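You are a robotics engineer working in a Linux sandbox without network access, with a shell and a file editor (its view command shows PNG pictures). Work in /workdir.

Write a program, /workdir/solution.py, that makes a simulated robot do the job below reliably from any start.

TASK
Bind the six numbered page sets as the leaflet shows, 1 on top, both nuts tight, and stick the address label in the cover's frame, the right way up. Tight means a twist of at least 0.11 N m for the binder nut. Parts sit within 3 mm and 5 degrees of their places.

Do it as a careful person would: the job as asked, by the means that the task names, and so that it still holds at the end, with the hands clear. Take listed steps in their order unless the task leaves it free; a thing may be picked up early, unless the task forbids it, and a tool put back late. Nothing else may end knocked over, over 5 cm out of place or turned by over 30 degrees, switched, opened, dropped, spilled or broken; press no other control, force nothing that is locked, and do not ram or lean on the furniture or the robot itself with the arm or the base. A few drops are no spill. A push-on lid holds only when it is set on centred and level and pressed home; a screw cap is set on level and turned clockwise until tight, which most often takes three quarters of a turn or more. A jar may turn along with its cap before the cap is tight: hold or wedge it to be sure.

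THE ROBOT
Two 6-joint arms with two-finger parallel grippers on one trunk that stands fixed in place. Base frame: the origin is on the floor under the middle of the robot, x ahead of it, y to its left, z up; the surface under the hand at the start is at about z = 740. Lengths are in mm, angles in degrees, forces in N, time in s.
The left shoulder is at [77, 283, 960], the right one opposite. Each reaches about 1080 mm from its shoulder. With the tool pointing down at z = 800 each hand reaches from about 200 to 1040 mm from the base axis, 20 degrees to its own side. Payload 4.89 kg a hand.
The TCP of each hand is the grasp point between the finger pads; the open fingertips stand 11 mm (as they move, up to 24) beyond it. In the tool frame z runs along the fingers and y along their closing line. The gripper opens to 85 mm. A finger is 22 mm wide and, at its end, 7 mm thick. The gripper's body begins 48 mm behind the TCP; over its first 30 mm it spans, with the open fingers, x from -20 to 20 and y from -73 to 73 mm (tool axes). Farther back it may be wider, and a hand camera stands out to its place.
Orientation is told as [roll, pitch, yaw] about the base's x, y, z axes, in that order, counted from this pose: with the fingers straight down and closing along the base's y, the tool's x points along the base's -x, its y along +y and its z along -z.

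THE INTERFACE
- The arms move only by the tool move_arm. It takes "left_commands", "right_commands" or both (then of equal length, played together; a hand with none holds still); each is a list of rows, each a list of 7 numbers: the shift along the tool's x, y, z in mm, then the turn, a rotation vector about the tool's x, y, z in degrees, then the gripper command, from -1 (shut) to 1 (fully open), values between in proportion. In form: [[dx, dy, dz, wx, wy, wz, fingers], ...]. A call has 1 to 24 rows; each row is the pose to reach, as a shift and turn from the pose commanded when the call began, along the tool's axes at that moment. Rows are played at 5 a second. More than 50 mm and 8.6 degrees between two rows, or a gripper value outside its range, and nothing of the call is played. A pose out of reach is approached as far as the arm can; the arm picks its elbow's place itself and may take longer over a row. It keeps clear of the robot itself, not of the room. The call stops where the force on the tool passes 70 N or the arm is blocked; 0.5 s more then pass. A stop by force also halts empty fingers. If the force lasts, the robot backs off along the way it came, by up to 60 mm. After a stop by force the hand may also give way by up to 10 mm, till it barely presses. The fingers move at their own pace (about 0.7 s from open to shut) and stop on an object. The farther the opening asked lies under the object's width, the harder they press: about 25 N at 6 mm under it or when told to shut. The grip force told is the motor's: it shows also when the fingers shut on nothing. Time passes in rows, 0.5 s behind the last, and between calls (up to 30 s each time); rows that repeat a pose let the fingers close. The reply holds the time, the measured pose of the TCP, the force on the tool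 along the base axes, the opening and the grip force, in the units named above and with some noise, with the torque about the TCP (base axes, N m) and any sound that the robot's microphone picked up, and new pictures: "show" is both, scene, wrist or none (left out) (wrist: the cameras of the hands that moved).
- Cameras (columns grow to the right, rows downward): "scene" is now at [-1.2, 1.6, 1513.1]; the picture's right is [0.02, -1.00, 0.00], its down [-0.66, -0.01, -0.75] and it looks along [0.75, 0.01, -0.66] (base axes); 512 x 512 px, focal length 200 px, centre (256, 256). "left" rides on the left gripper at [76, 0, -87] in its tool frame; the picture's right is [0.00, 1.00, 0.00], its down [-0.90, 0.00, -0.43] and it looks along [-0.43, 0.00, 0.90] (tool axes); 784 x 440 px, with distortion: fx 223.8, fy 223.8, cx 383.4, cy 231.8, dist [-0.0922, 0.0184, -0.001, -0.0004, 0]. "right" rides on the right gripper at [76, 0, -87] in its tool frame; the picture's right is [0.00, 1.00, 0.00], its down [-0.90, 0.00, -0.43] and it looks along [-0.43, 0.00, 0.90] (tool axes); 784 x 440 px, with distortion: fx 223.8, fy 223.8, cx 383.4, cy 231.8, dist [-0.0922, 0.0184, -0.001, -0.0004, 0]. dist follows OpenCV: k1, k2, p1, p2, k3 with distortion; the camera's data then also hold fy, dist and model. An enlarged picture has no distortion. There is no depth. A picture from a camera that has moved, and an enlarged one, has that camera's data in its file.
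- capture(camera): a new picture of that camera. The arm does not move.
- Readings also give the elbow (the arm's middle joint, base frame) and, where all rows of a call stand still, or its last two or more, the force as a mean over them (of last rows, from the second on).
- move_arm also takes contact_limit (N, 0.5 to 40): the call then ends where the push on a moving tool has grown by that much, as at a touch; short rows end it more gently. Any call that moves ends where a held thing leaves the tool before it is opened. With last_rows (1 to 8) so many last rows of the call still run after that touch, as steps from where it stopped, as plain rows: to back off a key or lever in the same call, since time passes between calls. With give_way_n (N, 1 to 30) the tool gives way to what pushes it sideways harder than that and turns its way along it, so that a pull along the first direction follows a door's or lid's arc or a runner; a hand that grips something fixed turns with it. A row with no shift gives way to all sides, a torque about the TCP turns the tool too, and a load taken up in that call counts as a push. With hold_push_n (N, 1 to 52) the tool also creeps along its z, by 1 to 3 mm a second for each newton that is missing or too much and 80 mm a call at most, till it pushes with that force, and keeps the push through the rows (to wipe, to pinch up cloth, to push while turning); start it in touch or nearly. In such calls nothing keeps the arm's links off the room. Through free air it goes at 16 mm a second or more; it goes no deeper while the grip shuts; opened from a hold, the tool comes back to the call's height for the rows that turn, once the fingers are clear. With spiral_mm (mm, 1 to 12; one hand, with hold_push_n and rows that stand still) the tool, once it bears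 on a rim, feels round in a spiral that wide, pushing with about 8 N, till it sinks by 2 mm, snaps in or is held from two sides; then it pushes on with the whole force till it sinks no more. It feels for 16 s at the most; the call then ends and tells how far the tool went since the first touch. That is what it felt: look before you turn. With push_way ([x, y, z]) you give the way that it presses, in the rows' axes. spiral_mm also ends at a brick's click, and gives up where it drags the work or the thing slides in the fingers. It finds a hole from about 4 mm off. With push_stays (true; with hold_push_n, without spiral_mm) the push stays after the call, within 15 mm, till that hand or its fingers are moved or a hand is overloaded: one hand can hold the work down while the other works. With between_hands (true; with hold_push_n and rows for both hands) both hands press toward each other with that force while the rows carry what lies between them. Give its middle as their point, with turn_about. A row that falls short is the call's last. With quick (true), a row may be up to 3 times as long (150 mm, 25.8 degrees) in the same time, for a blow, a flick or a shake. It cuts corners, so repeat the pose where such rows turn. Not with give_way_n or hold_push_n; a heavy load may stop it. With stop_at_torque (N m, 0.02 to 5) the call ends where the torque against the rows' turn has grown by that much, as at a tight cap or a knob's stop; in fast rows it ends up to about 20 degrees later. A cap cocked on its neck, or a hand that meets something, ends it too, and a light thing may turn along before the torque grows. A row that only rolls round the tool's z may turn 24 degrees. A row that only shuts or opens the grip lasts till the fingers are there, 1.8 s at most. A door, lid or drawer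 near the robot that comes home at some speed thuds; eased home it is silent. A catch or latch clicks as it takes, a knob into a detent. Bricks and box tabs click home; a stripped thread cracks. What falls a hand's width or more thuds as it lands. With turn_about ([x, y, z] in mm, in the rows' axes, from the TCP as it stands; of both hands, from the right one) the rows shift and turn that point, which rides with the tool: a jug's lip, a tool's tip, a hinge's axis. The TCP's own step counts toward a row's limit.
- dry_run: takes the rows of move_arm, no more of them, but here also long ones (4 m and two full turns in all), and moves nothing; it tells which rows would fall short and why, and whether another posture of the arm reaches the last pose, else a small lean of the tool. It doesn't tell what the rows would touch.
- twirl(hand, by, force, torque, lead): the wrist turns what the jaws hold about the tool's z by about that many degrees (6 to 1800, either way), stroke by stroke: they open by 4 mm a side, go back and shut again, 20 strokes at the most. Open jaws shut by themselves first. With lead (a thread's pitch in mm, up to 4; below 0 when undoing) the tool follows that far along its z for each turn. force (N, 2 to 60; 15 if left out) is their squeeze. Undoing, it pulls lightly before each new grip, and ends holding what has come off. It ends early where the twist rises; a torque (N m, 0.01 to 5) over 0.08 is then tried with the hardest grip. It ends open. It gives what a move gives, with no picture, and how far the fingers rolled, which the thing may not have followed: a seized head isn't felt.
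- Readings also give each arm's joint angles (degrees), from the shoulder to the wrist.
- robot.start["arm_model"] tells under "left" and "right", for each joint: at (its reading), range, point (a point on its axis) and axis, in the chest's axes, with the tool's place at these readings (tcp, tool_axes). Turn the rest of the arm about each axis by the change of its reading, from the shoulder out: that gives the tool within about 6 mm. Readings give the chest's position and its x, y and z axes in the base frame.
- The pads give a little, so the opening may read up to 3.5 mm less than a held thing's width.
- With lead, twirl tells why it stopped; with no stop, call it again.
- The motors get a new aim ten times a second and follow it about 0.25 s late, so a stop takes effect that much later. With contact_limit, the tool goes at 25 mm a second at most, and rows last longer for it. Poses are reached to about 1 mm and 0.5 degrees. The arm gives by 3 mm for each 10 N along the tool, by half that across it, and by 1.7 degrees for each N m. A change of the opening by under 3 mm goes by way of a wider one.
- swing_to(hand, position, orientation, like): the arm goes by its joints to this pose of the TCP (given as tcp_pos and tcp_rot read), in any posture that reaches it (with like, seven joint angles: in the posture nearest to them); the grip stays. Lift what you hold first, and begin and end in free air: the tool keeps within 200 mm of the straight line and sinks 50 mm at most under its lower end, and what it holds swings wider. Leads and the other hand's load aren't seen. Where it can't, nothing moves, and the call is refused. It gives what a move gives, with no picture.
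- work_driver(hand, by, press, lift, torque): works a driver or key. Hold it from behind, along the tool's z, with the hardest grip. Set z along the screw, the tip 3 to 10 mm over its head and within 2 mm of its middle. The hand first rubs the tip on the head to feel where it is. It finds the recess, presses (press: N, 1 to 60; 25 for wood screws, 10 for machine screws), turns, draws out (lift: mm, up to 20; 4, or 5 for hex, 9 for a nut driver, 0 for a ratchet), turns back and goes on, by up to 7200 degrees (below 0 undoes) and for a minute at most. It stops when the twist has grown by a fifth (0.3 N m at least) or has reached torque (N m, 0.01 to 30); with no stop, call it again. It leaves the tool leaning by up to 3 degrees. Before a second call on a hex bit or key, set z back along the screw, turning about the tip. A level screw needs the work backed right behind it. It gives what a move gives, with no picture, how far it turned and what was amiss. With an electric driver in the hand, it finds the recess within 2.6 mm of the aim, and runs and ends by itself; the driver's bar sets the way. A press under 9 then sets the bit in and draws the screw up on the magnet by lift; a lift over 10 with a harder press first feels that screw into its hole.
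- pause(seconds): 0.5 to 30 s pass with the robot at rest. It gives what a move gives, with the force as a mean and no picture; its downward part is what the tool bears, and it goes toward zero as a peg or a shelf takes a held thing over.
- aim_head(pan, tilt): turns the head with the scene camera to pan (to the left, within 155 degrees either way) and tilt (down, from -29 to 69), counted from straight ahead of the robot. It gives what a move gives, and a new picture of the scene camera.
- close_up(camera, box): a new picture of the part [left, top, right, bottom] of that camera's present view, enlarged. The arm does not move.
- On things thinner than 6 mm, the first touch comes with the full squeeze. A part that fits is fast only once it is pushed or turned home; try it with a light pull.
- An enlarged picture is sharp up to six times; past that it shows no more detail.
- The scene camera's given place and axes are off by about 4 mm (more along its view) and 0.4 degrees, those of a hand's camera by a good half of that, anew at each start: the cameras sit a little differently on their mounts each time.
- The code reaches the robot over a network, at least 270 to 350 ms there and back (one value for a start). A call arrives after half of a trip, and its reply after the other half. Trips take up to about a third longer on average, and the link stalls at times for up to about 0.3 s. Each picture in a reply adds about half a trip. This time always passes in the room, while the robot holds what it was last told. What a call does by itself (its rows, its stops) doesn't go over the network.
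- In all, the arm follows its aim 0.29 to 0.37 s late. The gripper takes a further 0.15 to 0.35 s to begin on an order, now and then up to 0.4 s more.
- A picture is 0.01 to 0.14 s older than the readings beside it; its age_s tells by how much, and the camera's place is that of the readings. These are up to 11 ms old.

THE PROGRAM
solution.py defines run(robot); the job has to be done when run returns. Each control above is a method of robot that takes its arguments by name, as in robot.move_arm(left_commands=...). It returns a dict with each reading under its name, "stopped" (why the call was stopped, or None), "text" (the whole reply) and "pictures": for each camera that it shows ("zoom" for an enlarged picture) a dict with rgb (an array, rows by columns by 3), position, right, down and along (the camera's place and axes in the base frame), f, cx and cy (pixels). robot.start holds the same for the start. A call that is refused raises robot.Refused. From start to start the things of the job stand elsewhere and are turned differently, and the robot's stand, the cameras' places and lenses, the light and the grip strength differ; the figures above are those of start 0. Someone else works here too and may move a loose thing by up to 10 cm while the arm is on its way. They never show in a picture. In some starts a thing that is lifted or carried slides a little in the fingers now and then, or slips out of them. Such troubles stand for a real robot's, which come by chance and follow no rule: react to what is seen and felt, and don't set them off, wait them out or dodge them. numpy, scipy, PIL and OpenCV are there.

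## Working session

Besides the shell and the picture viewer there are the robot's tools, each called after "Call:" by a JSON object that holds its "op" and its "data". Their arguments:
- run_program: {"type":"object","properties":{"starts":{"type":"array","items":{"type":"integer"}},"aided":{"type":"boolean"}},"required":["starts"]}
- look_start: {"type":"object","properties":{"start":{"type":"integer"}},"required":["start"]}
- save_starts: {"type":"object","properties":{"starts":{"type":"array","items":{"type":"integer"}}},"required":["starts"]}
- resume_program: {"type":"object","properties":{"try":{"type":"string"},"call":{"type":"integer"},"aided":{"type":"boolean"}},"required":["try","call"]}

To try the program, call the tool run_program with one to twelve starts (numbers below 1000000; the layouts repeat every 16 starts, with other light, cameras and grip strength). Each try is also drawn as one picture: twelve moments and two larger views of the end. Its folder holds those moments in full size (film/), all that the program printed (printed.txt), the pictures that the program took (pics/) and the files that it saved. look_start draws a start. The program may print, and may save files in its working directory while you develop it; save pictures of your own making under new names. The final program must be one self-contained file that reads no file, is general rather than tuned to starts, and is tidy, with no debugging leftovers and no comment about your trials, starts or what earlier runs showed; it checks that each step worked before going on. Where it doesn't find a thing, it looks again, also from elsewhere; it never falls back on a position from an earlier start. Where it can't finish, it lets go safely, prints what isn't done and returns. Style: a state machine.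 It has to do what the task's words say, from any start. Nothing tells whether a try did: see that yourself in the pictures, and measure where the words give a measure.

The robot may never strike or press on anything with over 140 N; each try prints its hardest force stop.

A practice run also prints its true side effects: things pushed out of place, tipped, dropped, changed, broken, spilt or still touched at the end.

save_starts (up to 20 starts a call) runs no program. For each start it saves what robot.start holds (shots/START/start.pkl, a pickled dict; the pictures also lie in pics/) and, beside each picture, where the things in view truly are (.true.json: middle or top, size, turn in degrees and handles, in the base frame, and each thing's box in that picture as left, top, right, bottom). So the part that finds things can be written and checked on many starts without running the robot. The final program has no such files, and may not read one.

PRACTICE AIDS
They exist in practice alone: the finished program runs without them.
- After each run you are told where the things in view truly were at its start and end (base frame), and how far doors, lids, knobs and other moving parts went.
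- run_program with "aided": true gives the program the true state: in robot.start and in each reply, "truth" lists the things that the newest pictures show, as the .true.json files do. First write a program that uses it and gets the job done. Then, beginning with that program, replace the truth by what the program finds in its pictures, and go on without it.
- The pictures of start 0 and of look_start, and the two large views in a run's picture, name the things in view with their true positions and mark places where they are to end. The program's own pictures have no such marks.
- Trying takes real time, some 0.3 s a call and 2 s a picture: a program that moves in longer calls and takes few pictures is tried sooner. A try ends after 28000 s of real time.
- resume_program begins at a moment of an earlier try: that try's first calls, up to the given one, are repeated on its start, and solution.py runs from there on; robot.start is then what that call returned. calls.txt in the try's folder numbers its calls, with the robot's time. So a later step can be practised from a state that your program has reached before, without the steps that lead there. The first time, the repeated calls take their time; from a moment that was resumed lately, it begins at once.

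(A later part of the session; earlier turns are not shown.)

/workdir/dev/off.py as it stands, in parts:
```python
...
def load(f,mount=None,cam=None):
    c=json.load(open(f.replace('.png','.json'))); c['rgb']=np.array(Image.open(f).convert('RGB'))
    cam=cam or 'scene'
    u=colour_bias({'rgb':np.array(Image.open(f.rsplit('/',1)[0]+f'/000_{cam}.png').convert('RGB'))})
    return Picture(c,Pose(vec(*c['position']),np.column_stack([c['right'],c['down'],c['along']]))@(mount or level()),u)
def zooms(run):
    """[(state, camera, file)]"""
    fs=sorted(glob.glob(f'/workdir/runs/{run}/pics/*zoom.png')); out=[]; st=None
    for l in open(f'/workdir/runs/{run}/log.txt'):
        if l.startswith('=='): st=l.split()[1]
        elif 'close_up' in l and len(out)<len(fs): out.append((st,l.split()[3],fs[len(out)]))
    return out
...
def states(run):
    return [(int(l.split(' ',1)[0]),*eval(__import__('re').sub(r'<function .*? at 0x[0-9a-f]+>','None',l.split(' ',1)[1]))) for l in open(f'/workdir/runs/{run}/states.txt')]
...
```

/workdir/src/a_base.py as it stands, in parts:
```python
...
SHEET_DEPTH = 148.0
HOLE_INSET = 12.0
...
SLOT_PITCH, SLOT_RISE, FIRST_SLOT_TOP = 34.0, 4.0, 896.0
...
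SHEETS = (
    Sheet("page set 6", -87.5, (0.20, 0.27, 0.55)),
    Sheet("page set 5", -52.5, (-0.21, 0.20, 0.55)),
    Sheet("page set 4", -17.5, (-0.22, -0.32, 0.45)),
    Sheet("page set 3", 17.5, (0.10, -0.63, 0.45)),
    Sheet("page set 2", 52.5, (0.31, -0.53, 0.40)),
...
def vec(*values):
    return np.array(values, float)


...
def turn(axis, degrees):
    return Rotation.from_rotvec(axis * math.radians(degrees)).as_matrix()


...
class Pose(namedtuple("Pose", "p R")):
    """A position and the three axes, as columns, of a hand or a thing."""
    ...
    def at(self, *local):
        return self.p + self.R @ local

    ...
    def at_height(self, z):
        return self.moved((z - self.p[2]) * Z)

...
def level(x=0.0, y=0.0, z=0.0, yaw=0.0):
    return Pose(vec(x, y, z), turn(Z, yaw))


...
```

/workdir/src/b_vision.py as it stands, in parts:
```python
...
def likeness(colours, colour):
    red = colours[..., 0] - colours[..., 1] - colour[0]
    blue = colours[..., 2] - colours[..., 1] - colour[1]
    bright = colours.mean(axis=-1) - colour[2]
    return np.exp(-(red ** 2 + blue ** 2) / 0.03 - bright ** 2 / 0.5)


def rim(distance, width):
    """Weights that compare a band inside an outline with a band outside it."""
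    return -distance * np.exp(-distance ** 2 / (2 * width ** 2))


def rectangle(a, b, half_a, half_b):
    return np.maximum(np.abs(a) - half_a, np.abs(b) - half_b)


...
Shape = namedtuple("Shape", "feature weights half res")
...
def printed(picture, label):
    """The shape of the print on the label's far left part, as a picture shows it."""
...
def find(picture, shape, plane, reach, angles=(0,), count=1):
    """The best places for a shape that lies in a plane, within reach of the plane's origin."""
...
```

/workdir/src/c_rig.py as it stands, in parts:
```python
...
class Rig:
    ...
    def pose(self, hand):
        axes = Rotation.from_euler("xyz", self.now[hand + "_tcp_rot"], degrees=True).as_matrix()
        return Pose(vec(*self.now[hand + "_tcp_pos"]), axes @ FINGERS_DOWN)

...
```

```bash
cd /workdir && cat src/b_vision.py src/z_dev.py dev/off.py dev/mont.py
```

```text
# ---------------------------------------------------------------- pictures

class Picture:
    """An undistorted picture as white-balanced log colours, with its camera's pose."""

    def __init__(self, data, camera, bias):
        self.camera = camera
        self.focal, self.centre = data["f"], vec(data["cx"], data["cy"])
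        colours = log_colours(data) - bias
        colours = np.where(data["rgb"] > 250, colours.max(axis=-1, keepdims=True), colours)     # where overexposed
        self.colours = colours - table_colour(colours).mean()

    def flat(self, plane, a, b):
        """The colours at the points a, b of a plane, and whether the picture shows them."""
        points = plane.p + a[..., None] * plane.R[:, 0] + b[..., None] * plane.R[:, 1]
        local = (points - self.camera.p) @ self.camera.R
        pixels = self.centre - 0.5 + self.focal * local[..., :2] / local[..., 2:].clip(1)
        shown = ((pixels >= 0) & (pixels < self.colours.shape[1::-1])).all(axis=-1)
        colours = cv2.remap(self.colours, pixels.clip(-9, 9999).astype(np.float32), None,
                            cv2.INTER_LINEAR, borderMode=cv2.BORDER_REPLICATE)
        return colours, shown

    def ray(self, point, origin, normal):
        """Where the line of sight through a point meets another plane."""
        way = point - self.camera.p
        return self.camera.p + way * ((origin - self.camera.p) @ normal) / (way @ normal)


def log_colours(data):
    return np.log(data["rgb"].astype(np.float32) + 10)


def greenness(colours):
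    return colours[..., 1] - (colours[..., 0] + colours[..., 2]) / 2


def table_like(colours):
    return ((greenness(colours) - 0.06) / 0.1).clip(0, 1)


def table_colour(colours):
    """The table's colour in a balanced picture, or the usual one if too little of it shows."""
    table = colours[(table_like(colours) > 0.9) & (colours[..., 1] < TABLE_TINT[1] + 0.35)]
    return np.median(table, axis=0) if len(table) > 500 else TABLE_TINT


def colour_bias(data):
    """What a camera adds to the log colours, from a picture of the table in the mostly grey room."""
    colours = log_colours(data)
    well_lit = colours[((data["rgb"] > 45) & (data["rgb"] < 250)).all(axis=-1)]
    rough = np.median(well_lit - well_lit.mean(axis=1, keepdims=True), axis=0) + np.float32(4.35)
    return rough + table_colour(colours - rough) - TABLE_TINT


def greyness(colours):
    untinted = ((0.35 - np.abs(colours[..., 2] - colours[..., 0])) / 0.2).clip(0, 1)
    not_purple = ((greenness(colours) + 0.2) / 0.1).clip(0, 1)
    return untinted * not_purple * (1 - table_like(colours))


def pale_on_table(colours, res):
    return greyness(colours) * (colours[..., 0] / 0.35).clip(0, 1) - table_like(colours)


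def grey_on_table(colours, res):
    return greyness(colours) - table_like(colours)


def grey_on_cover(colours, res):
    unprinted = cv2.morphologyEx(colours, cv2.MORPH_OPEN, np.ones((int(2 / res) * 2 + 1,) * 2))
    return 2 * greyness(unprinted) - 1


def bright(colours, res):
    return (colours[..., 0] / 0.5 - 0.3).clip(0, 1)


def blue_on_orange(colours, res):
    return (colours[..., 2] - colours[..., 0]).clip(-0.5, 0.4)


def redness(colours, res):
    return colours[..., 0]


def spots(colours, res):
    """How much each point differs from the surface around it."""
    coded = (colours * 70 + 128).clip(0, 255).astype(np.uint8)
    around = (cv2.medianBlur(coded, int(7.5 / res) * 2 + 1) - np.float32(127.5)) / 70
    return np.linalg.norm(cv2.GaussianBlur(colours, (0, 0), 1) - around, axis=-1).clip(0, 0.4) / 0.4


def edges(colours, res):
    """The direction of the edges, as the cosine and sine of twice its angle; shadows count less."""
    tints = cv2.GaussianBlur(colours - 0.85 * colours.mean(axis=-1, keepdims=True), (0, 0), 1.3)
    along_b, along_a = np.gradient(tints, res, axis=(0, 1))
    doubled = ((along_a + 1j * along_b) ** 2).sum(axis=-1)
    strength = cv2.GaussianBlur((along_a ** 2 + along_b ** 2).sum(axis=-1), (0, 0), 0.7 / res)
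    return np.dstack([doubled.real, doubled.imag]) / (strength[..., None] + 0.001)


def likeness(colours, colour):
    red = colours[..., 0] - colours[..., 1] - colour[0]
    blue = colours[..., 2] - colours[..., 1] - colour[1]
    bright = colours.mean(axis=-1) - colour[2]
    return np.exp(-(red ** 2 + blue ** 2) / 0.03 - bright ** 2 / 0.5)


def rim(distance, width):
    """Weights that compare a band inside an outline with a band outside it."""
    return -distance * np.exp(-distance ** 2 / (2 * width ** 2))


def rectangle(a, b, half_a, half_b):
    return np.maximum(np.abs(a) - half_a, np.abs(b) - half_b)


def island(distance, shore):
    """Weights that compare all of a thing with the ground around it, leaving out its sides."""
    return (distance < 0) - 1.0 * ((distance > shore) & (distance < shore + 10))


def leaflet_foot(a, b):
    return rim(rectangle(a - 100, b, 100, 210), 12) * (a < 60)


def round_edge(offset, radius, width):
    """Weights for the edges that run round a centre, from each point's offset as a complex number."""
    doubled = np.exp(2j * np.angle(offset) - (abs(offset) - radius) ** 2 / (2 * width ** 2))
    return np.dstack([doubled.real, doubled.imag])


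def nut_profile(a, b):
    return rim(np.minimum(rectangle(a - 2, b, 4.5, 11.5), rectangle(a + 2.5, b, 4, 5.5)), 2)


def frame_line(a, b):
    off = rectangle(a, b, 39.4, 56.4) / 1.2
    return (1 - off ** 2) * np.exp(-off ** 2 / 2)


# What to look for: a feature of the colours, weights over the thing's outline,
# half the size of that pattern, and the size of a cell.
Shape = namedtuple("Shape", "feature weights half res")
BINDER = Shape(blue_on_orange, lambda a, b: rim(rectangle(a, b, 76, 107), 5), (90, 120), 3.0)
LEAFLET = Shape(pale_on_table, leaflet_foot, (60, 240), 6.0)
BAR = Shape(pale_on_table, lambda a, b: island(rectangle(a, b, 73, 8), 8), (92, 27), 2.0)
NUT = Shape(grey_on_table, lambda a, b: island(np.hypot(a, b) - 11, 7), (29, 29), 2.0)
BAR_ON_COVER = Shape(redness, lambda a, b: rim(rectangle(a, b, 75, 9), 1.5), (80, 14), 0.7)
LABEL = Shape(bright, lambda a, b: island(rectangle(a, b, 33, 49), 3), (47, 63), 3.0)
LABEL_EDGES = Shape(redness, lambda a, b: rim(rectangle(a, b, 34, 50), 1.0), (37, 53), 0.4)
FRAME = Shape(redness, frame_line, (44, 61), 0.4)
HOLE_PAIR = Shape(spots, lambda a, b: rim(np.hypot(a, np.abs(b) - POST_ASIDE) - 3.4, 1.0), (7, 47), 0.5)
HOLE = Shape(spots, lambda a, b: rim(np.hypot(a, b) - 3.4, 0.35), (8, 8), 0.15)
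NUT_HOLE = Shape(spots, lambda a, b: rim(np.hypot(a, b) - 3.0, 0.4), (8, 8), 0.15)
NUT_OUTLINE = Shape(edges, lambda a, b: round_edge(a + 1j * b, 11.6, 0.4), (14, 14), 0.25)
NUT_COLLAR = Shape(edges, lambda a, b: round_edge(a + 1j * b, 6.0, 0.2), (9, 9), 0.2)
NUT_ON_RIM = Shape(grey_on_table, nut_profile, (12, 17), 0.5)

Hit = namedtuple("Hit", "score pose")


def against_ground(shape, place):
    """A shape as it stands out at a place, which is over the table or over the cover."""
    return shape._replace(feature=grey_on_cover) if place.p[2] > BACK_COVER else shape


def lying(sheet):
    """The shape of a sheet that lies flat, and so in brighter light than in the rack."""
    return Shape(lambda colours, res: likeness(colours, np.add(sheet.colour, (0, 0, 0.3))),
                 lambda a, b: rim(rectangle(a, b, SHEET_DEPTH / 2, 105.5), 2.5), (82, 113), 1.0)


def printed(picture, label):
    """The shape of the print on the label's far left part, as a picture shows it."""
    def weights(a, b):
        ink = picture.flat(label, a, b)[0][..., 0]
        part = rectangle(a - 14, b - 20, 19, 29) < 0
        return (ink - ink[part].mean()) * part

    return Shape(redness, weights, (36, 52), 0.4)


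def grid(half, res):
    return np.meshgrid(*[np.arange(-n, n + 1) * res for n in np.ceil(np.array(half) / res)])


def summit(scores):
    """The highest cell of a map, to a fraction of a cell, counted from the map's middle."""
    row, column = np.unravel_index(scores.argmax(), scores.shape)
    place = []
    for line, k in ((scores[row], column), (scores[:, column], row)):
        bend = line[k - 1] - 2 * line[k] + line[k + 1] if 0 < k < len(line) - 1 else 0
        place.append(k - (len(line) - 1) / 2 + ((line[k - 1] - line[k + 1]) / (2 * bend) if bend else 0))
    return vec(*place), (row, column)


def find(picture, shape, plane, reach, angles=(0,), count=1):
    """The best places for a shape that lies in a plane, within reach of the plane's origin."""
    half = np.max([np.abs(turn(Z, angle)[:2, :2]) @ shape.half for angle in angles], axis=0)
    colours, shown = picture.flat(plane, *grid(half + reach, shape.res))
    feature = shape.feature(colours, shape.res).astype(np.float32)
    feature[~shown] = np.median(feature)
    a, b = grid(half, shape.res)
    maps = []
    for angle in np.radians(angles):
        cos, sin = math.cos(angle), math.sin(angle)
        weights = shape.weights(a * cos + b * sin, b * cos - a * sin)
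        weights /= np.where(weights > 0, weights.clip(0).sum(), (-weights).clip(0).sum())
        maps.append(cv2.matchTemplate(feature, weights.astype(np.float32), cv2.TM_CCORR))
    best, which = np.max(maps, axis=0), np.argmax(maps, axis=0)
    hits = []
    for _ in range(count):
        place, cell = summit(best)
        hits.append(Hit(float(best[cell]), plane @ level(*place * shape.res, 0, angles[which[cell]])))
        cv2.circle(best, (int(cell[1]), int(cell[0])), int(min(shape.half) / shape.res), -1.0, -1)
    return hits


def span(limit, step):
    return np.arange(-limit, limit + step / 2, step)


def pair_pose(first, second, normal):
    """The pose midway between two holes or posts, with y from the first to the second."""
    along = unit(second - first)
    return Pose((first + second) / 2, np.column_stack([np.cross(along, normal), along, normal]))


def find_holes(picture, plane, reach, turned, sags=(0,)):
    """The pose of a part's two holes, which may sag below a plane, or None. Their spacing tells their distance."""
    hits = [find(picture, HOLE_PAIR, plane @ level(z=-sag), reach, span(turned, 1))[0] for sag in sags]
    rough = max(hits, key=lambda hit: hit.score).pose
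    holes = [find(picture, HOLE, rough @ level(0, side * POST_ASIDE), 3.5)[0] for side in (-1, 1)]
    scale = 2 * POST_ASIDE / norm(holes[1].pose.p - holes[0].pose.p)
    if min(hole.score for hole in holes) > 0.25 and abs(scale - 1) < 0.07:
        eye = picture.camera.p
        return pair_pose(*[eye + scale * (hole.pose.p - eye) for hole in holes], plane.R[:, 2])
    return None


def find_nut(picture, top):
    """How far a nut is tilted (0, 90 or 180), and its pose with x along a level axis; or None."""
    NOTE("nut scores", *[find(picture, shape, top.moved(rise * Z), 7, angles)[0].score for shape, rise, angles in ((NUT_COLLAR, 0, (0,)), (NUT_HOLE, 0, (0,)), (against_ground(NUT_ON_RIM, top), 4, span(180, 10)))])
    for tilt, shape, rise, angles, least in ((180, NUT_COLLAR, 0, (0,), 1.3), (0, NUT_HOLE, 0, (0,), 0.45),
                                             (90, against_ground(NUT_ON_RIM, top), 4, span(180, 10), 1.45)):
        hit = find(picture, shape, top.moved(rise * Z), 7, angles)[0]
        if hit.score > least:
            return tilt, hit.pose
    return None


def find_nut_on_post(picture, top):
    """The pose of the top of a nut that sits on a post, or None."""
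    outline = find(picture, NUT_OUTLINE, top, 10)[0]
    hole = find(picture, NUT_HOLE, outline.pose, 3)[0]
    NOTE("nut on post", outline.score, hole.score, hole.pose.p - top.p, outline.pose.p - top.p)
    return hole.pose if outline.score > 0.75 and hole.score > 0.4 else None


def tip_outline(picture, tip, width):
    """Weights for the edges of a post's upper end, as the camera sees it."""
    foot = complex(*tip.inverse().at(*picture.ray(tip.p - 6 * Z, tip.p, Z))[:2])

    def weights(a, b):
        share = ((a + 1j * b) / foot).real.clip(0, 1)
        return round_edge(a + 1j * b - share * foot, 2.5, width) * (share < 1)[..., None]

    return weights


def find_post_tip(picture, guess, reach):
    """The pose of a bare post's tip, or None."""
    tip = find(picture, Shape(edges, tip_outline(picture, guess, 0.15), (7, 7), 0.15), guess, reach)[0]
    NOTE("tip", tip.score, tip.pose.p - guess.p)
    return tip.pose if tip.score > 1.4 else None


def find_post_tips(picture, posts, reach):
    """The tips of the right and the left post, or None."""
    right, left = (tip_outline(picture, posts @ level(0, side * POST_ASIDE), 0.5) for side in (-1, 1))
    pair = Shape(edges, lambda a, b: right(a, b + POST_ASIDE) + left(a, b - POST_ASIDE), (8, 48), 0.3)
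    rough = find(picture, pair, posts, reach, span(reach / 8, 0.5))[0].pose
    tips = [find_post_tip(picture, rough @ level(0, side * POST_ASIDE), reach / 2 - 1) for side in (-1, 1)]
    if all(tips) and abs(norm(tips[1].p - tips[0].p) - 2 * POST_ASIDE) < 9:
        return [tip.p for tip in tips]
    return None


def tab_map(picture, rack, sheet, slot, a, b):
    """How well a sheet's tab, or the cover's upper edge, shows over a slot, were the rack shifted by a, b."""
    tab = sheet.tab_aside is not None
    height = FIRST_SLOT_TOP + slot * SLOT_RISE + (TAB_HEIGHT / 2 if tab else -6)
    plane = rack.at_height(height) @ level(slot * SLOT_PITCH, sheet.tab_aside if tab else 0)
    colours, shown = picture.flat(plane, a, b)
    match = np.float32(likeness(colours, sheet.colour) * shown)
    return cv2.GaussianBlur(match, (0, 0), 4, sigmaY=5, borderType=cv2.BORDER_CONSTANT)


def find_slot(picture, rack, sheet, slots):
    """The hindmost of these slots over which a sheet shows, or None."""
    NOTE("slots", slots, np.array([tab_map(picture, rack, sheet, slot, *grid((12, 14), 2.0)).max() for slot in slots]))
    a, b = grid((12, 14), 2.0)
    return max((slot for slot in slots if tab_map(picture, rack, sheet, slot, a, b).max() > 0.26), default=None)


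def find_rack(picture, around, reach):
    """The pose of the rack's first slot and the slot of each sheet, read from the tabs; or None."""
    res = 2.0
    a, b = grid(reach, res)
    maps = np.array([[tab_map(picture, around, sheet, slot, a, b) for slot in range(len(SHEETS))] for sheet in SHEETS])
    _, (row, column) = summit(np.log(maps.max(axis=1) + 0.02).sum(axis=0))
    scores = maps[:, :, row, column]
    slots = [int(slot) for slot in scores[:-1].argmax(axis=1)]
    slots += [slot for slot in range(len(SHEETS)) if slot not in slots]
    if len(slots) != len(SHEETS) or scores[range(len(SHEETS)), slots].min() < 0.12:
        return None
    near = np.hypot(a - a[row, column], b - b[row, column]) < 12
    model = np.array([(slot * SLOT_PITCH, sheet.tab_aside) for sheet, slot in zip(SHEETS[:-1], slots)])
    seen = model + [summit(maps[k, slot] * near)[0] * res for k, slot in enumerate(slots[:-1])]
    fit = least_squares(lambda v: (model @ turn(Z, v[2])[:2, :2].T + v[:2] - seen).ravel(),
                        [a[row, column], b[row, column], 0], loss="soft_l1").x
    return around @ level(fit[0], fit[1], 0, fit[2]), slots


def fit_mount(sightings, posts):
    """A hand camera's offset on its mount and the posts' pose from views of their tips, or None if these disagree."""
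    def unpack(v):
        return Pose(v[:3], turn(v[3:6], 1)), posts @ level(v[6], v[7], 0, v[8])

    def misfit(v):
        mount, true_posts = unpack(v)
        errors = []
        for camera, tips in sightings:
            true_camera = camera @ mount
            for side, tip in zip((-1, 1), tips):
                way = true_camera.R @ camera.R.T @ (tip - camera.p)
                seen = true_camera.p + way * (POST_RIM - true_camera.p[2]) / way[2]
                errors += list((seen - true_posts.at(0, side * POST_ASIDE, 0))[:2] / 0.15)
        return np.r_[errors, v[:3] / (2, 2, 4), v[3:6] / 0.25]

    fit = least_squares(misfit, np.zeros(9))
    return unpack(fit.x) if np.abs(fit.fun[:-6]).max() < 7 else None




# ---- dev tail
import pickle, traceback, base64
np.set_printoptions(precision=2, suppress=True, linewidth=200)
LOG = open('log.txt', 'w')
NCALL = [0]
def NOTE(*a):
    print('   #', *[round(v, 3) if isinstance(v, float) else v for v in a], file=LOG, flush=True)
_call = Rig.call
def call(self, control, **kw):
    r = _call(self, control, **kw)
    NCALL[0] += 1
    if r.get('time', 0) > 2300: raise SystemExit('too long')
    hs = [h for h in (LEFT, RIGHT) if h + '_commands' in kw]
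    if hs:
        h = hs[0]
        print(NCALL[0], r['time'], h[0], len(kw[h + '_commands']), r[h + '_tcp_pos'], r[h + '_tcp_rot'], 'F', r[h + '_contact_force'], 'T', r[h + '_ft_torque'], 'w', r[h + '_width'], r[h + '_finger_force'],
              (r['stopped'] or '')[:110], *[l for l in r['text'].split('\n') if 'sound' in l.lower() or 'microphone' in l.lower()], file=LOG, flush=True)
    else:
        print(NCALL[0], r.get('time'), control, kw.get('camera', ''), *([r[kw['camera'] + k] for k in ('_tcp_pos', '_tcp_rot')] if kw.get('camera', 'scene') != 'scene' else []), file=LOG, flush=True)
    for t in self.now.pop('truth', []) if self.now is not self.robot.start else []:
        TRUTH[t['name'], t['centre'][2] > 825] = t
        key = (t['name'], tuple(t['centre']), t['yaw'], t['tilt'])
        if key not in SEEN:
            SEEN.add(key); print('      T', *key, t['foot_top_z'], file=LOG, flush=True)
    return r
SEEN = set()
TRUTH = {}
Rig.call = call
def wrap(name):
    f = getattr(Job, name)
    def g(self):
        print('==', name, 'after call', NCALL[0], file=LOG, flush=True)
        d = {k: v for k, v in self.__dict__.items() if k not in ('rig', 'print')}
        r = {k: v for k, v in self.rig.__dict__.items() if k not in ('robot', 'now', 'lens')}
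        r['lens'] = {c: {k: (v if k != 'rgb' else v.shape) for k, v in l.items()} for c, l in self.rig.lens.items()}
        with np.printoptions(precision=6, threshold=99999, linewidth=99999):
            print(NCALL[0], repr((name, d, r)).replace('\n', ' '), file=open('states.txt', 'a'))
        try:
            return f(self)
        except Setback as e:
            print('!! SETBACK', name, e, file=LOG, flush=True); raise
    g.__name__ = name
    setattr(Job, name, g)
for n in STATES if 'STATES' in globals() else 'recover finish survey calibrate find_sheet pick_sheet thread_sheet check_sheet find_feeder pick_bar set_bar check_post pick_nut right_nut set_nut turn_nut peel_label lay_label press_label inspect'.split():
    if hasattr(Job, n): wrap(n)
array = np.array
float32 = np.float32
RESUME = None
def run(robot):
    if RESUME:
        robot.start = {**robot.pause(seconds=0.5), 'pictures': {}}
    job = Job(robot)
    if RESUME:
        NCALL[0], (name, d, r) = RESUME
        NCALL[0] += 1
        for l in r['lens'].values(): l['rgb'] = np.zeros(l['rgb'], np.uint8)
        job.__dict__.update(d); job.rig.__dict__.update(r)
        job.survey = getattr(job, name)
    job.run()
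import sys,glob,json
exec(''.join(open('/workdir/src/'+f).read() for f in('a_base.py','b_vision.py','c_rig.py','d_job.py')))
from truth import L
from PIL import Image
np.set_printoptions(precision=2,suppress=True,linewidth=200)
def NOTE(*a): print('  #',*a)
def load(f,mount=None,cam=None):
    c=json.load(open(f.replace('.png','.json'))); c['rgb']=np.array(Image.open(f).convert('RGB'))
    cam=cam or 'scene'
    u=colour_bias({'rgb':np.array(Image.open(f.rsplit('/',1)[0]+f'/000_{cam}.png').convert('RGB'))})
    return Picture(c,Pose(vec(*c['position']),np.column_stack([c['right'],c['down'],c['along']]))@(mount or level()),u)
def zooms(run):
    """[(state, camera, file)]"""
    fs=sorted(glob.glob(f'/workdir/runs/{run}/pics/*zoom.png')); out=[]; st=None
    for l in open(f'/workdir/runs/{run}/log.txt'):
        if l.startswith('=='): st=l.split()[1]
        elif 'close_up' in l and len(out)<len(fs): out.append((st,l.split()[3],fs[len(out)]))
    return out
array=np.array; float32=np.float32; Lie=lambda **k:k
def states(run):
    return [(int(l.split(' ',1)[0]),*eval(__import__('re').sub(r'<function .*? at 0x[0-9a-f]+>','None',l.split(' ',1)[1]))) for l in open(f'/workdir/runs/{run}/states.txt')]
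def lay(run): return L[int(run.split('start')[1])%16]
import sys
from PIL import Image, ImageDraw
def mont(files,out,cols=2,scale=1.0,rot=0):
    ims=[Image.open(f).convert('RGB').rotate(rot,expand=True) for f in files]
    ims=[i.resize((int(i.width*scale),int(i.height*scale)),Image.LANCZOS) for i in ims]
    w=max(i.width for i in ims);h=max(i.height for i in ims)
    rows=(len(ims)+cols-1)//cols
    W=Image.new('RGB',(w*cols,h*rows))
    for k,i in enumerate(ims):
        ImageDraw.Draw(i).text((3,3),'/'.join(files[k].split('/')[-3::2]),fill=(255,255,0))
        W.paste(i,((k%cols)*w,(k//cols)*h))
    W.save(out)
if __name__=='__main__':
    sc=sys.argv[3].split(',')
    mont(sys.argv[4:],sys.argv[1],int(sys.argv[2]),float(sc[0]),int(sc[1]) if len(sc)>1 else 0)
```

```bash
cd /workdir && for s in 263 1074 251; do ls runs/065_start$s/pics/*zoom.png | tail -4; done > /tmp/l.txt; python3 dev/mont.py /tmp/m.png 4 0.62 $(cat /tmp/l.txt); grep -h DROP runs/065_*/printed.txt; cat dev/mock.py | head -80
```

```text
DROP 2 row 2 (array([-45.,   2., 873.]), -94.0, 55, [804.0, 942.0])
DROP 2 row 4 (array([-51.,   1., 876.]), -93.0, 59, [804.0, 948.0])
DROP 2 row 3 (array([-44.,   1., 872.]), -94.0, 54, [804.0, 940.0])
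DROP 0 row 4 (array([-30.,   2., 880.]), -91.0, 75, [800.0, 961.0])
DROP 4 row 4 (array([-67.,   1., 868.]), -93.0, 46, [808.0, 929.0])
DROP 5 row 4 (array([-339.,    8.,    1.]), -92.0, 180, [0.0, 2.0])
DROP 5 row 3 (array([-342.,    8.,    1.]), -88.0, 180, [0.0, 2.0])
DROP 0 row 2 (array([-25.,   2., 877.]), -92.0, 68, [800.0, 954.0])
DROP 4 row 4 (array([-67.,   0., 868.]), -93.0, 46, [808.0, 929.0])
DROP 6 row 3 (array([-28.,  -0., 821.]), -90.0, 82, [748.0, 895.0])
DROP 0 row 4 (array([-32.,   1., 880.]), -91.0, 74, [800.0, 961.0])
DROP 0 row 3 (array([-31.,  -0., 880.]), -92.0, 74, [800.0, 960.0])
import os,sys,time,pickle,inspect as insp
exec(''.join(open('/workdir/src/'+f).read() for f in('a_base.py','b_vision.py','c_rig.py','d_job.py')))
from truth import *
np.set_printoptions(precision=0,suppress=True,linewidth=200)
def NOTE(*a): pass
def state():
    return [f.function for f in insp.stack(0) if f.function in STATES_][0]
STATES_='survey check_post calibrate pick_sheet thread_sheet check_sheet find_feeder pick_bar set_bar pick_nut right_nut set_nut turn_nut peel_label lay_label press_label inspect recover finish'.split()
class Mock:
    class Refused(Exception): pass
    def __init__(s,n):
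        s.start=pickle.load(open('/workdir/shots/%d/start.pkl'%n,'rb')); s.r={k:v for k,v in s.start.items() if k!='pictures'}; s.r['stopped']=None
        s.drag=np.zeros(3); s.t=0; s.strokes=0; s.worst={}; s.n=n; s.calls=0; s.looks=0; s.z=0
    def flag(s,kind,v):
        k=(state(),kind); s.worst[k]=min(s.worst.get(k,1e9),round(v))
    def move_arm(s,left_commands=None,right_commands=None,**o):
        h=LEFT if left_commands else RIGHT; rows=left_commands or right_commands; rig=s.job.rig; st=state()
        assert 1<=len(rows)<=24
        p0=rig.pose(h); prev=p0; k=3 if o.get('quick') else 1
        O=rig.pose(other(h)); so=hand_spheres(rig.opening[other(h)]); co=O.p+so[:,:3]@O.R.T
        for r in rows:
            p=p0@Pose(vec(*r[:3]),turn(vec(*r[3:6]),1)); d=prev.inverse()@p; tv=turn_vector(d.R)
            if norm(d.p)>50*k or (norm(tv)>8.6*k): s.flag('ROWLIMIT',-norm(tv))
            sp,j7,_=posture(h,p)
            if sp<3: s.flag('reach',sp)
            if abs(j7)>173: s.flag('spin',175-abs(j7))
            op=(r[6]+1)*42.5
            for name,b in rig.obstacles.items():
                if st in('pick_sheet',) and name=='rack' or st in('thread_sheet','pick_sheet','set_bar','set_nut','turn_nut','lay_label','press_label') and name in('stack','posts') or st=='peel_label' and name=='label': sph=hand_spheres(op); sph=sph[sph[:,3]>10]
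                else: sph=hand_spheres(op)
                g=b.gap(p.p+sph[:,:3]@p.R.T,sph[:,3])
                if g<6: s.flag(name,g)
            w=p.at(0,0,-242); ww=w-SHOULDER[h]; sw=math.atan2(ww[1],ww[0])-math.asin(WRIST_ASIDE[h]/max(norm(ww[:2]),200)); ac=vec(-math.sin(sw),math.cos(sw),0); lk=np.cross(ac,p.R[:,2]); lk/=norm(lk)
            if (w+100*lk)[2]-40-740<30: s.flag('wrist1',(w+100*lk)[2]-780)
            sph=hand_spheres(op); c=p.p+sph[:,:3]@p.R.T
            g=(np.linalg.norm(c[:,None]-co[None],axis=2)-sph[:,3][:,None]-so[:,3][None]).min()
            if g<25: s.flag('HANDS',g)
            prev=p
        s.t+=len(rows)*0.2+1; s.calls+=1
        s.r[h+'_tcp_pos']=list(p.p); s.r[h+'_tcp_rot']=list(Rotation.from_matrix(p.R@FINGERS_DOWN).as_euler('xyz',degrees=True))
        w={'pick_sheet':2.3,'thread_sheet':2.3,'pick_bar':17.7,'set_bar':17.7,'pick_nut':23,'right_nut':23,'set_nut':23,'turn_nut':23}.get(st,0.3)
        s.r[h+'_width']=max(op,w) if op<1 else op; s.r['stopped']=None
        if 'contact_limit' in o and 'settle' not in [f.function for f in insp.stack(0)] and (st in('set_nut','set_bar','lay_label') and p0.p[2]-p.p[2]>9 or st.startswith('pick') and o['contact_limit']==3): s.r['stopped']='touch'
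        if s.r['stopped'] and 'gauge_nut' in [f.function for f in insp.stack(0)]: s.r[h+'_tcp_pos'][2]+=8
        elif s.r['stopped'] and st=='set_nut': s.r[h+'_tcp_pos'][2]+=4
        if 'hold_push_n' in o and st.startswith('pick'): s.drag+=p.p-p0.p
        s.r['text']=''
        s.r[h+'_contact_force']=[0,0,0]; s.r[h+'_ft_torque']=[0,0,0]
        if 'stop_at_torque' in o:
            s.strokes+=1
            if s.strokes%10==0:
                s.r['stopped']='torque'; s.z=1; s.r[h+'_tcp_pos']=list(p0.p); s.r[h+'_tcp_rot']=list(Rotation.from_matrix(p0.R@FINGERS_DOWN).as_euler('xyz',degrees=True))
        if op>1: s.z=0
        if s.z or st=='turn_nut' and op<1 and s.job.turned[s.job.side()]>2100: s.r[h+'_ft_torque']=[0,0,0.3]
        return dict(s.r)
    def pause(s,seconds): return dict(s.r)
    def aim_head(s,**k): return dict(s.r,pictures={'scene':s.start['pictures']['scene']})
    def close_up(s,camera,box):
        s.looks+=1; s.t+=0.6
        return {'pictures':{'zoom':dict(s.start['pictures'][camera],rgb=np.zeros((20,20,3),np.uint8))}}
def run1(n):
    global find_nut_on_post,find_nut,find,find_holes,find_post_tips,find_rack,fit_mount
    lab,nuts,bar,B,lf=L[n]; m=Mock(n); j=m.job=Job(m)
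    def find(pic,shape,plane,reach,angles=(0,),count=1):
        z=plane.p[2]
        if shape is BINDER: return [Hit(1,level(*B,z))]
        if shape is LEAFLET: return [Hit(1,level(lf[0],lf[1],740,lf[2]+90)@level(-90+float(os.environ.get('LEAF',0))))]
        if shape is BAR and count>1: return [Hit(2,level(bar[0],bar[1],z,bar[2]).moved(m.drag))]
        if shape is NUT and count>1: return [Hit(2,level(*m.righted.get(len(j.turned),nuts[len(j.turned)]),z))]
        if reach==(62,104):
            c=eval(os.environ.get('COVER','None'))
            return [Hit(2,(j.posts@level(*c)).at_height(z).moved(m.drag*(c[0]>-30)))] if c and not j.turned and not m.righted else [Hit(0,plane)]
        if shape is NUT and reach==50: return [Hit(0,plane)]
        if shape is LABEL and count>1: return [Hit(2,level(lab[0],lab[1],z,lab[2]+90))]
        return [Hit(2,plane)]
    TILT=int(os.environ.get('TILT',0)); m.righted={}
    def find_nut(pic,top):
        return (0 if len(j.turned) in m.righted else TILT), top
    _pr=j.plan_rolls
    def plan_rolls():
```

View /tmp/m.png

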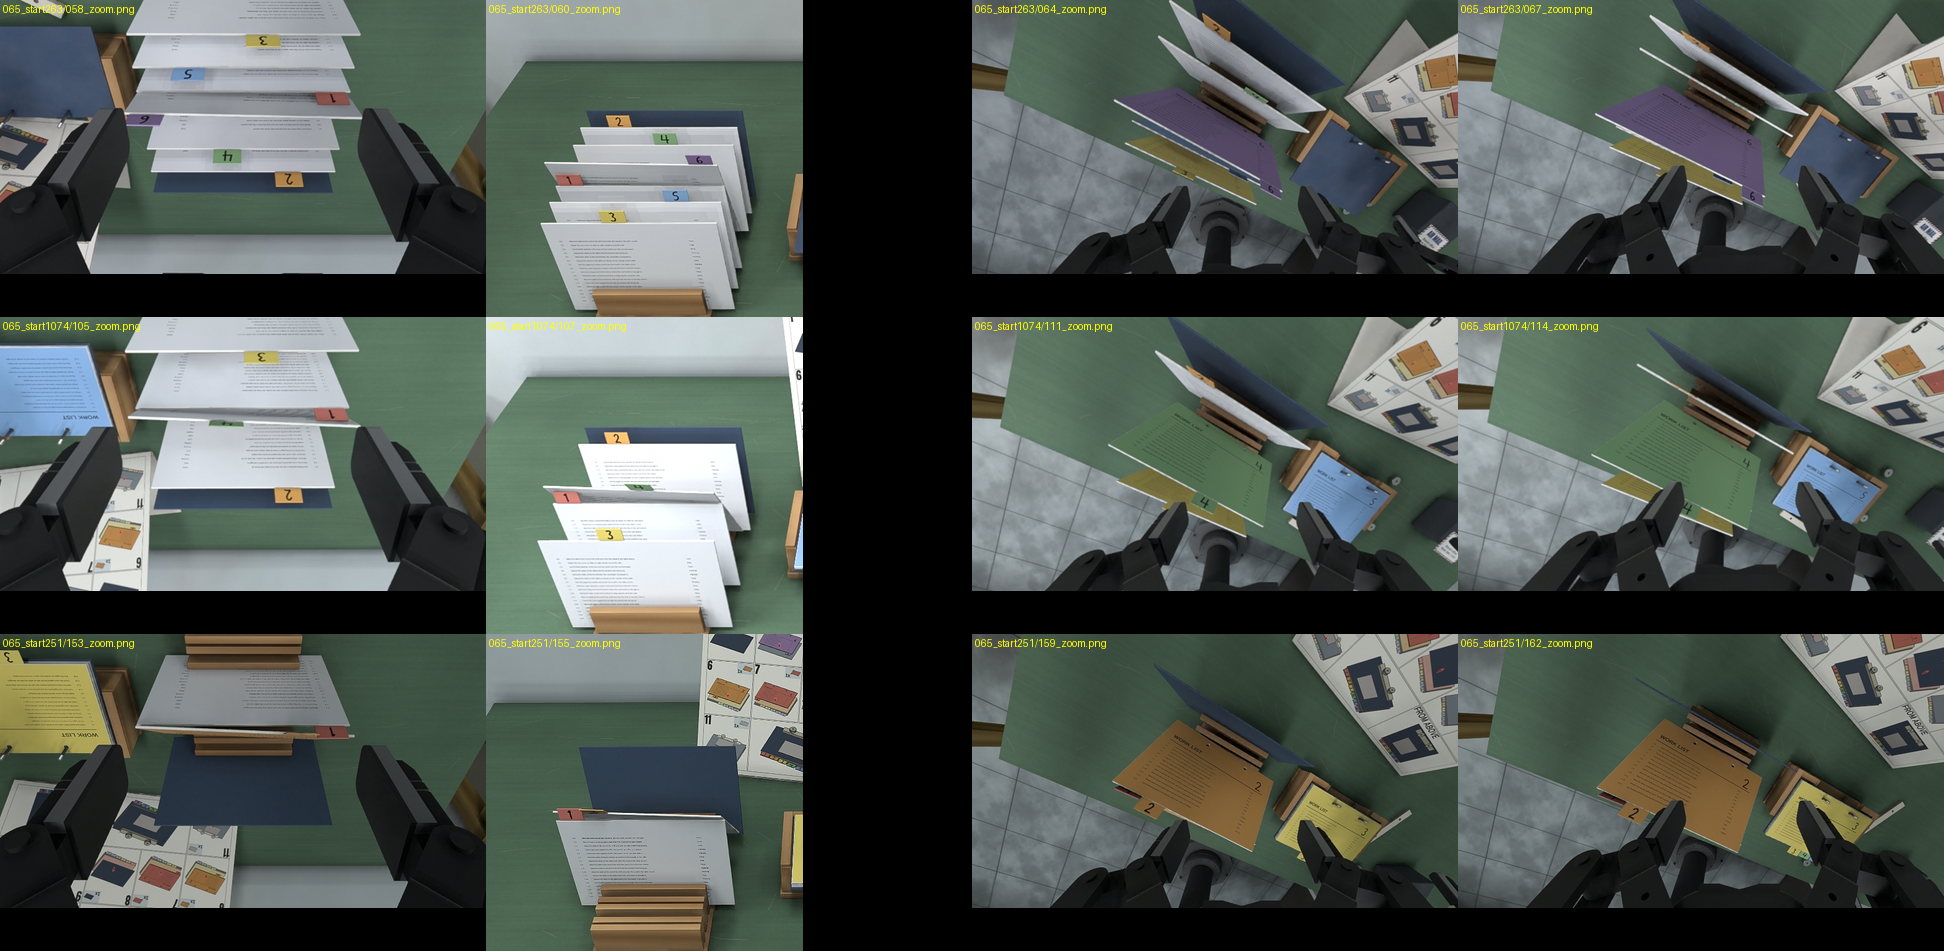

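```bash
cd /workdir/dev && cat > t_perch.py <<'E'
from off import *
import re,time
def slotted(d,k,shift=(0,0,0),lean=0.0):
    slot=d['slots'][k]
    foot=d['rack'].at_height(FIRST_SLOT_TOP+slot*SLOT_RISE-SHEET_DEPTH)@level(slot*SLOT_PITCH-2)
    return foot@Pose(vec(*shift),turn(Y,90-lean))@level(-HOLE_INSET)
def outline(a,b):
    off=rectangle(a,b,SHEET_DEPTH/2,105.5); side=np.where(np.abs(a)-74>np.abs(b)-105.5,1,-1)
    return np.dstack([side*np.exp(-off**2/2/1.5**2),0*a])
for run in sorted(glob.glob('/workdir/runs/065_*')):
    run=run.split('/')[-1]; _,n,d,r=states(run)[-1]; k=d['sheets_on']
    print(run,open(f'/workdir/runs/{run}/printed.txt').read().strip().split('\n')[-1])
    for j in (-2,-1):
        pic=load(zooms(run)[j][2],r['mount']['left'],'left')
        for kk in ([k] if k else [0,2]):
            sh=SHEETS[kk]
            for nm,shape in (('col',Shape(lambda c,res:likeness(c,sh.colour),lambda a,b:rim(rectangle(a,b,74,105.5),2.5),(82,113),1.5)),):
                t=time.time()
                hits=[(find(pic,shape,slotted(d,kk,(dx,0,40),lean)@level(HOLE_INSET-74,0,1.2),(2,8))[0],dx,lean) for dx in range(-12,13,4) for lean in range(8,57,2)]
                h,dx,lean=max(hits,key=lambda h:h[0].score)
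                c=h.pose.at(-9,0,-1.2)-(d['rack']@level(d['slots'][kk]*34)).p*(1,1,0)
                print('   ',j,kk,nm,round(h.score,2),dx,90-lean,c.round(),round(time.time()-t,1))
E
timeout 500 python3 t_perch.py
```

```text
065_start1029 DROP 2 row 2 (array([-45.,   2., 873.]), -94.0, 55, [804.0, 942.0])
    -2 2 col 0.26 0 56 [-49.   5. 874.] 0.6
    -1 2 col 0.28 0 56 [-49.   5. 874.] 0.6
065_start1074 DROP 2 row 4 (array([-51.,   1., 876.]), -93.0, 59, [804.0, 948.0])
    -2 2 col 0.22 -8 58 [-54.   4. 874.] 0.6
    -1 2 col 0.25 -8 58 [-55.   3. 876.] 0.6
065_start1079 DROP 2 row 3 (array([-44.,   1., 872.]), -94.0, 54, [804.0, 940.0])
    -2 2 col 0.25 4 56 [-45.   4. 874.] 0.6
    -1 2 col 0.27 4 56 [-45.   3. 874.] 0.6
065_start250 DROP 0 row 4 (array([-30.,   2., 880.]), -91.0, 75, [800.0, 961.0])
    -2 0 col 0.31 -8 76 [-30.   4. 879.] 0.6
    -2 2 col 0.03 -8 70 [-39.   3. 883.] 0.6
    -1 0 col 0.36 -8 76 [-30.   4. 879.] 0.6
    -1 2 col 0.03 -4 76 [-26.   1. 886.] 0.6
065_start251 DROP 4 row 4 (array([-67.,   1., 868.]), -93.0, 46, [808.0, 929.0])
    -2 4 col 0.51 -8 44 [-69.   1. 865.] 0.5
    -1 4 col 0.5 -8 44 [-69.   1. 865.] 0.5
065_start252 DROP 5 row 4 (array([-339.,    8.,    1.]), -92.0, 180, [0.0, 2.0])
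    -2 5 col 0.01 8 68 [-25.  -1. 872.] 0.5
    -1 5 col 0.0 8 76 [-14.  -7. 875.] 0.5
065_start253 DROP 5 row 3 (array([-342.,    8.,    1.]), -88.0, 180, [0.0, 2.0])
    -2 5 col 0.0 8 38 [-61.  -6. 848.] 0.5
    -1 5 col 0.0 8 80 [ -9.  -5. 879.] 0.5
065_start254 DROP 0 row 2 (array([-25.,   2., 877.]), -92.0, 68, [800.0, 954.0])
    -2 0 col 0.29 4 70 [-26.   6. 877.] 0.5
    -2 2 col 0.02 -8 68 [-42.   4. 882.] 0.5
    -1 0 col 0.34 4 70 [-26.   5. 877.] 0.5
    -1 2 col 0.03 -4 76 [-26.   5. 886.] 0.5
065_start255 DROP 4 row 4 (array([-67.,   0., 868.]), -93.0, 46, [808.0, 929.0])
    -2 4 col 0.5 -8 44 [-69.   2. 865.] 0.5
    -1 4 col 0.49 -8 42 [-71.   2. 863.] 0.5
065_start257 DROP 6 row 3 (array([-28.,  -0., 821.]), -90.0, 82, [748.0, 895.0])
    -2 6 col 0.12 -4 82 [-18.   2. 895.] 0.5
    -1 6 col 0.13 12 80 [ -4.   5. 893.] 0.5
065_start263 DROP 0 row 4 (array([-32.,   1., 880.]), -91.0, 74, [800.0, 961.0])
    -2 0 col 0.3 -12 76 [-34.   4. 879.] 0.5
    -2 2 col 0.02 -12 70 [-43.   0. 883.] 0.5
    -1 0 col 0.35 -12 76 [-34.   3. 879.] 0.5
    -1 2 col 0.04 -8 76 [-30.   1. 886.] 0.5
065_start270 DROP 0 row 3 (array([-31.,  -0., 880.]), -92.0, 74, [800.0, 960.0])
    -2 0 col 0.25 -8 74 [-32.   2. 878.] 0.6
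    -2 2 col 0.02 -8 68 [-41.  -5. 881.] 0.5
    -1 0 col 0.3 -8 74 [-32.   1. 878.] 0.5
    -1 2 col 0.03 -8 76 [-30.  -1. 883.] 0.5
```

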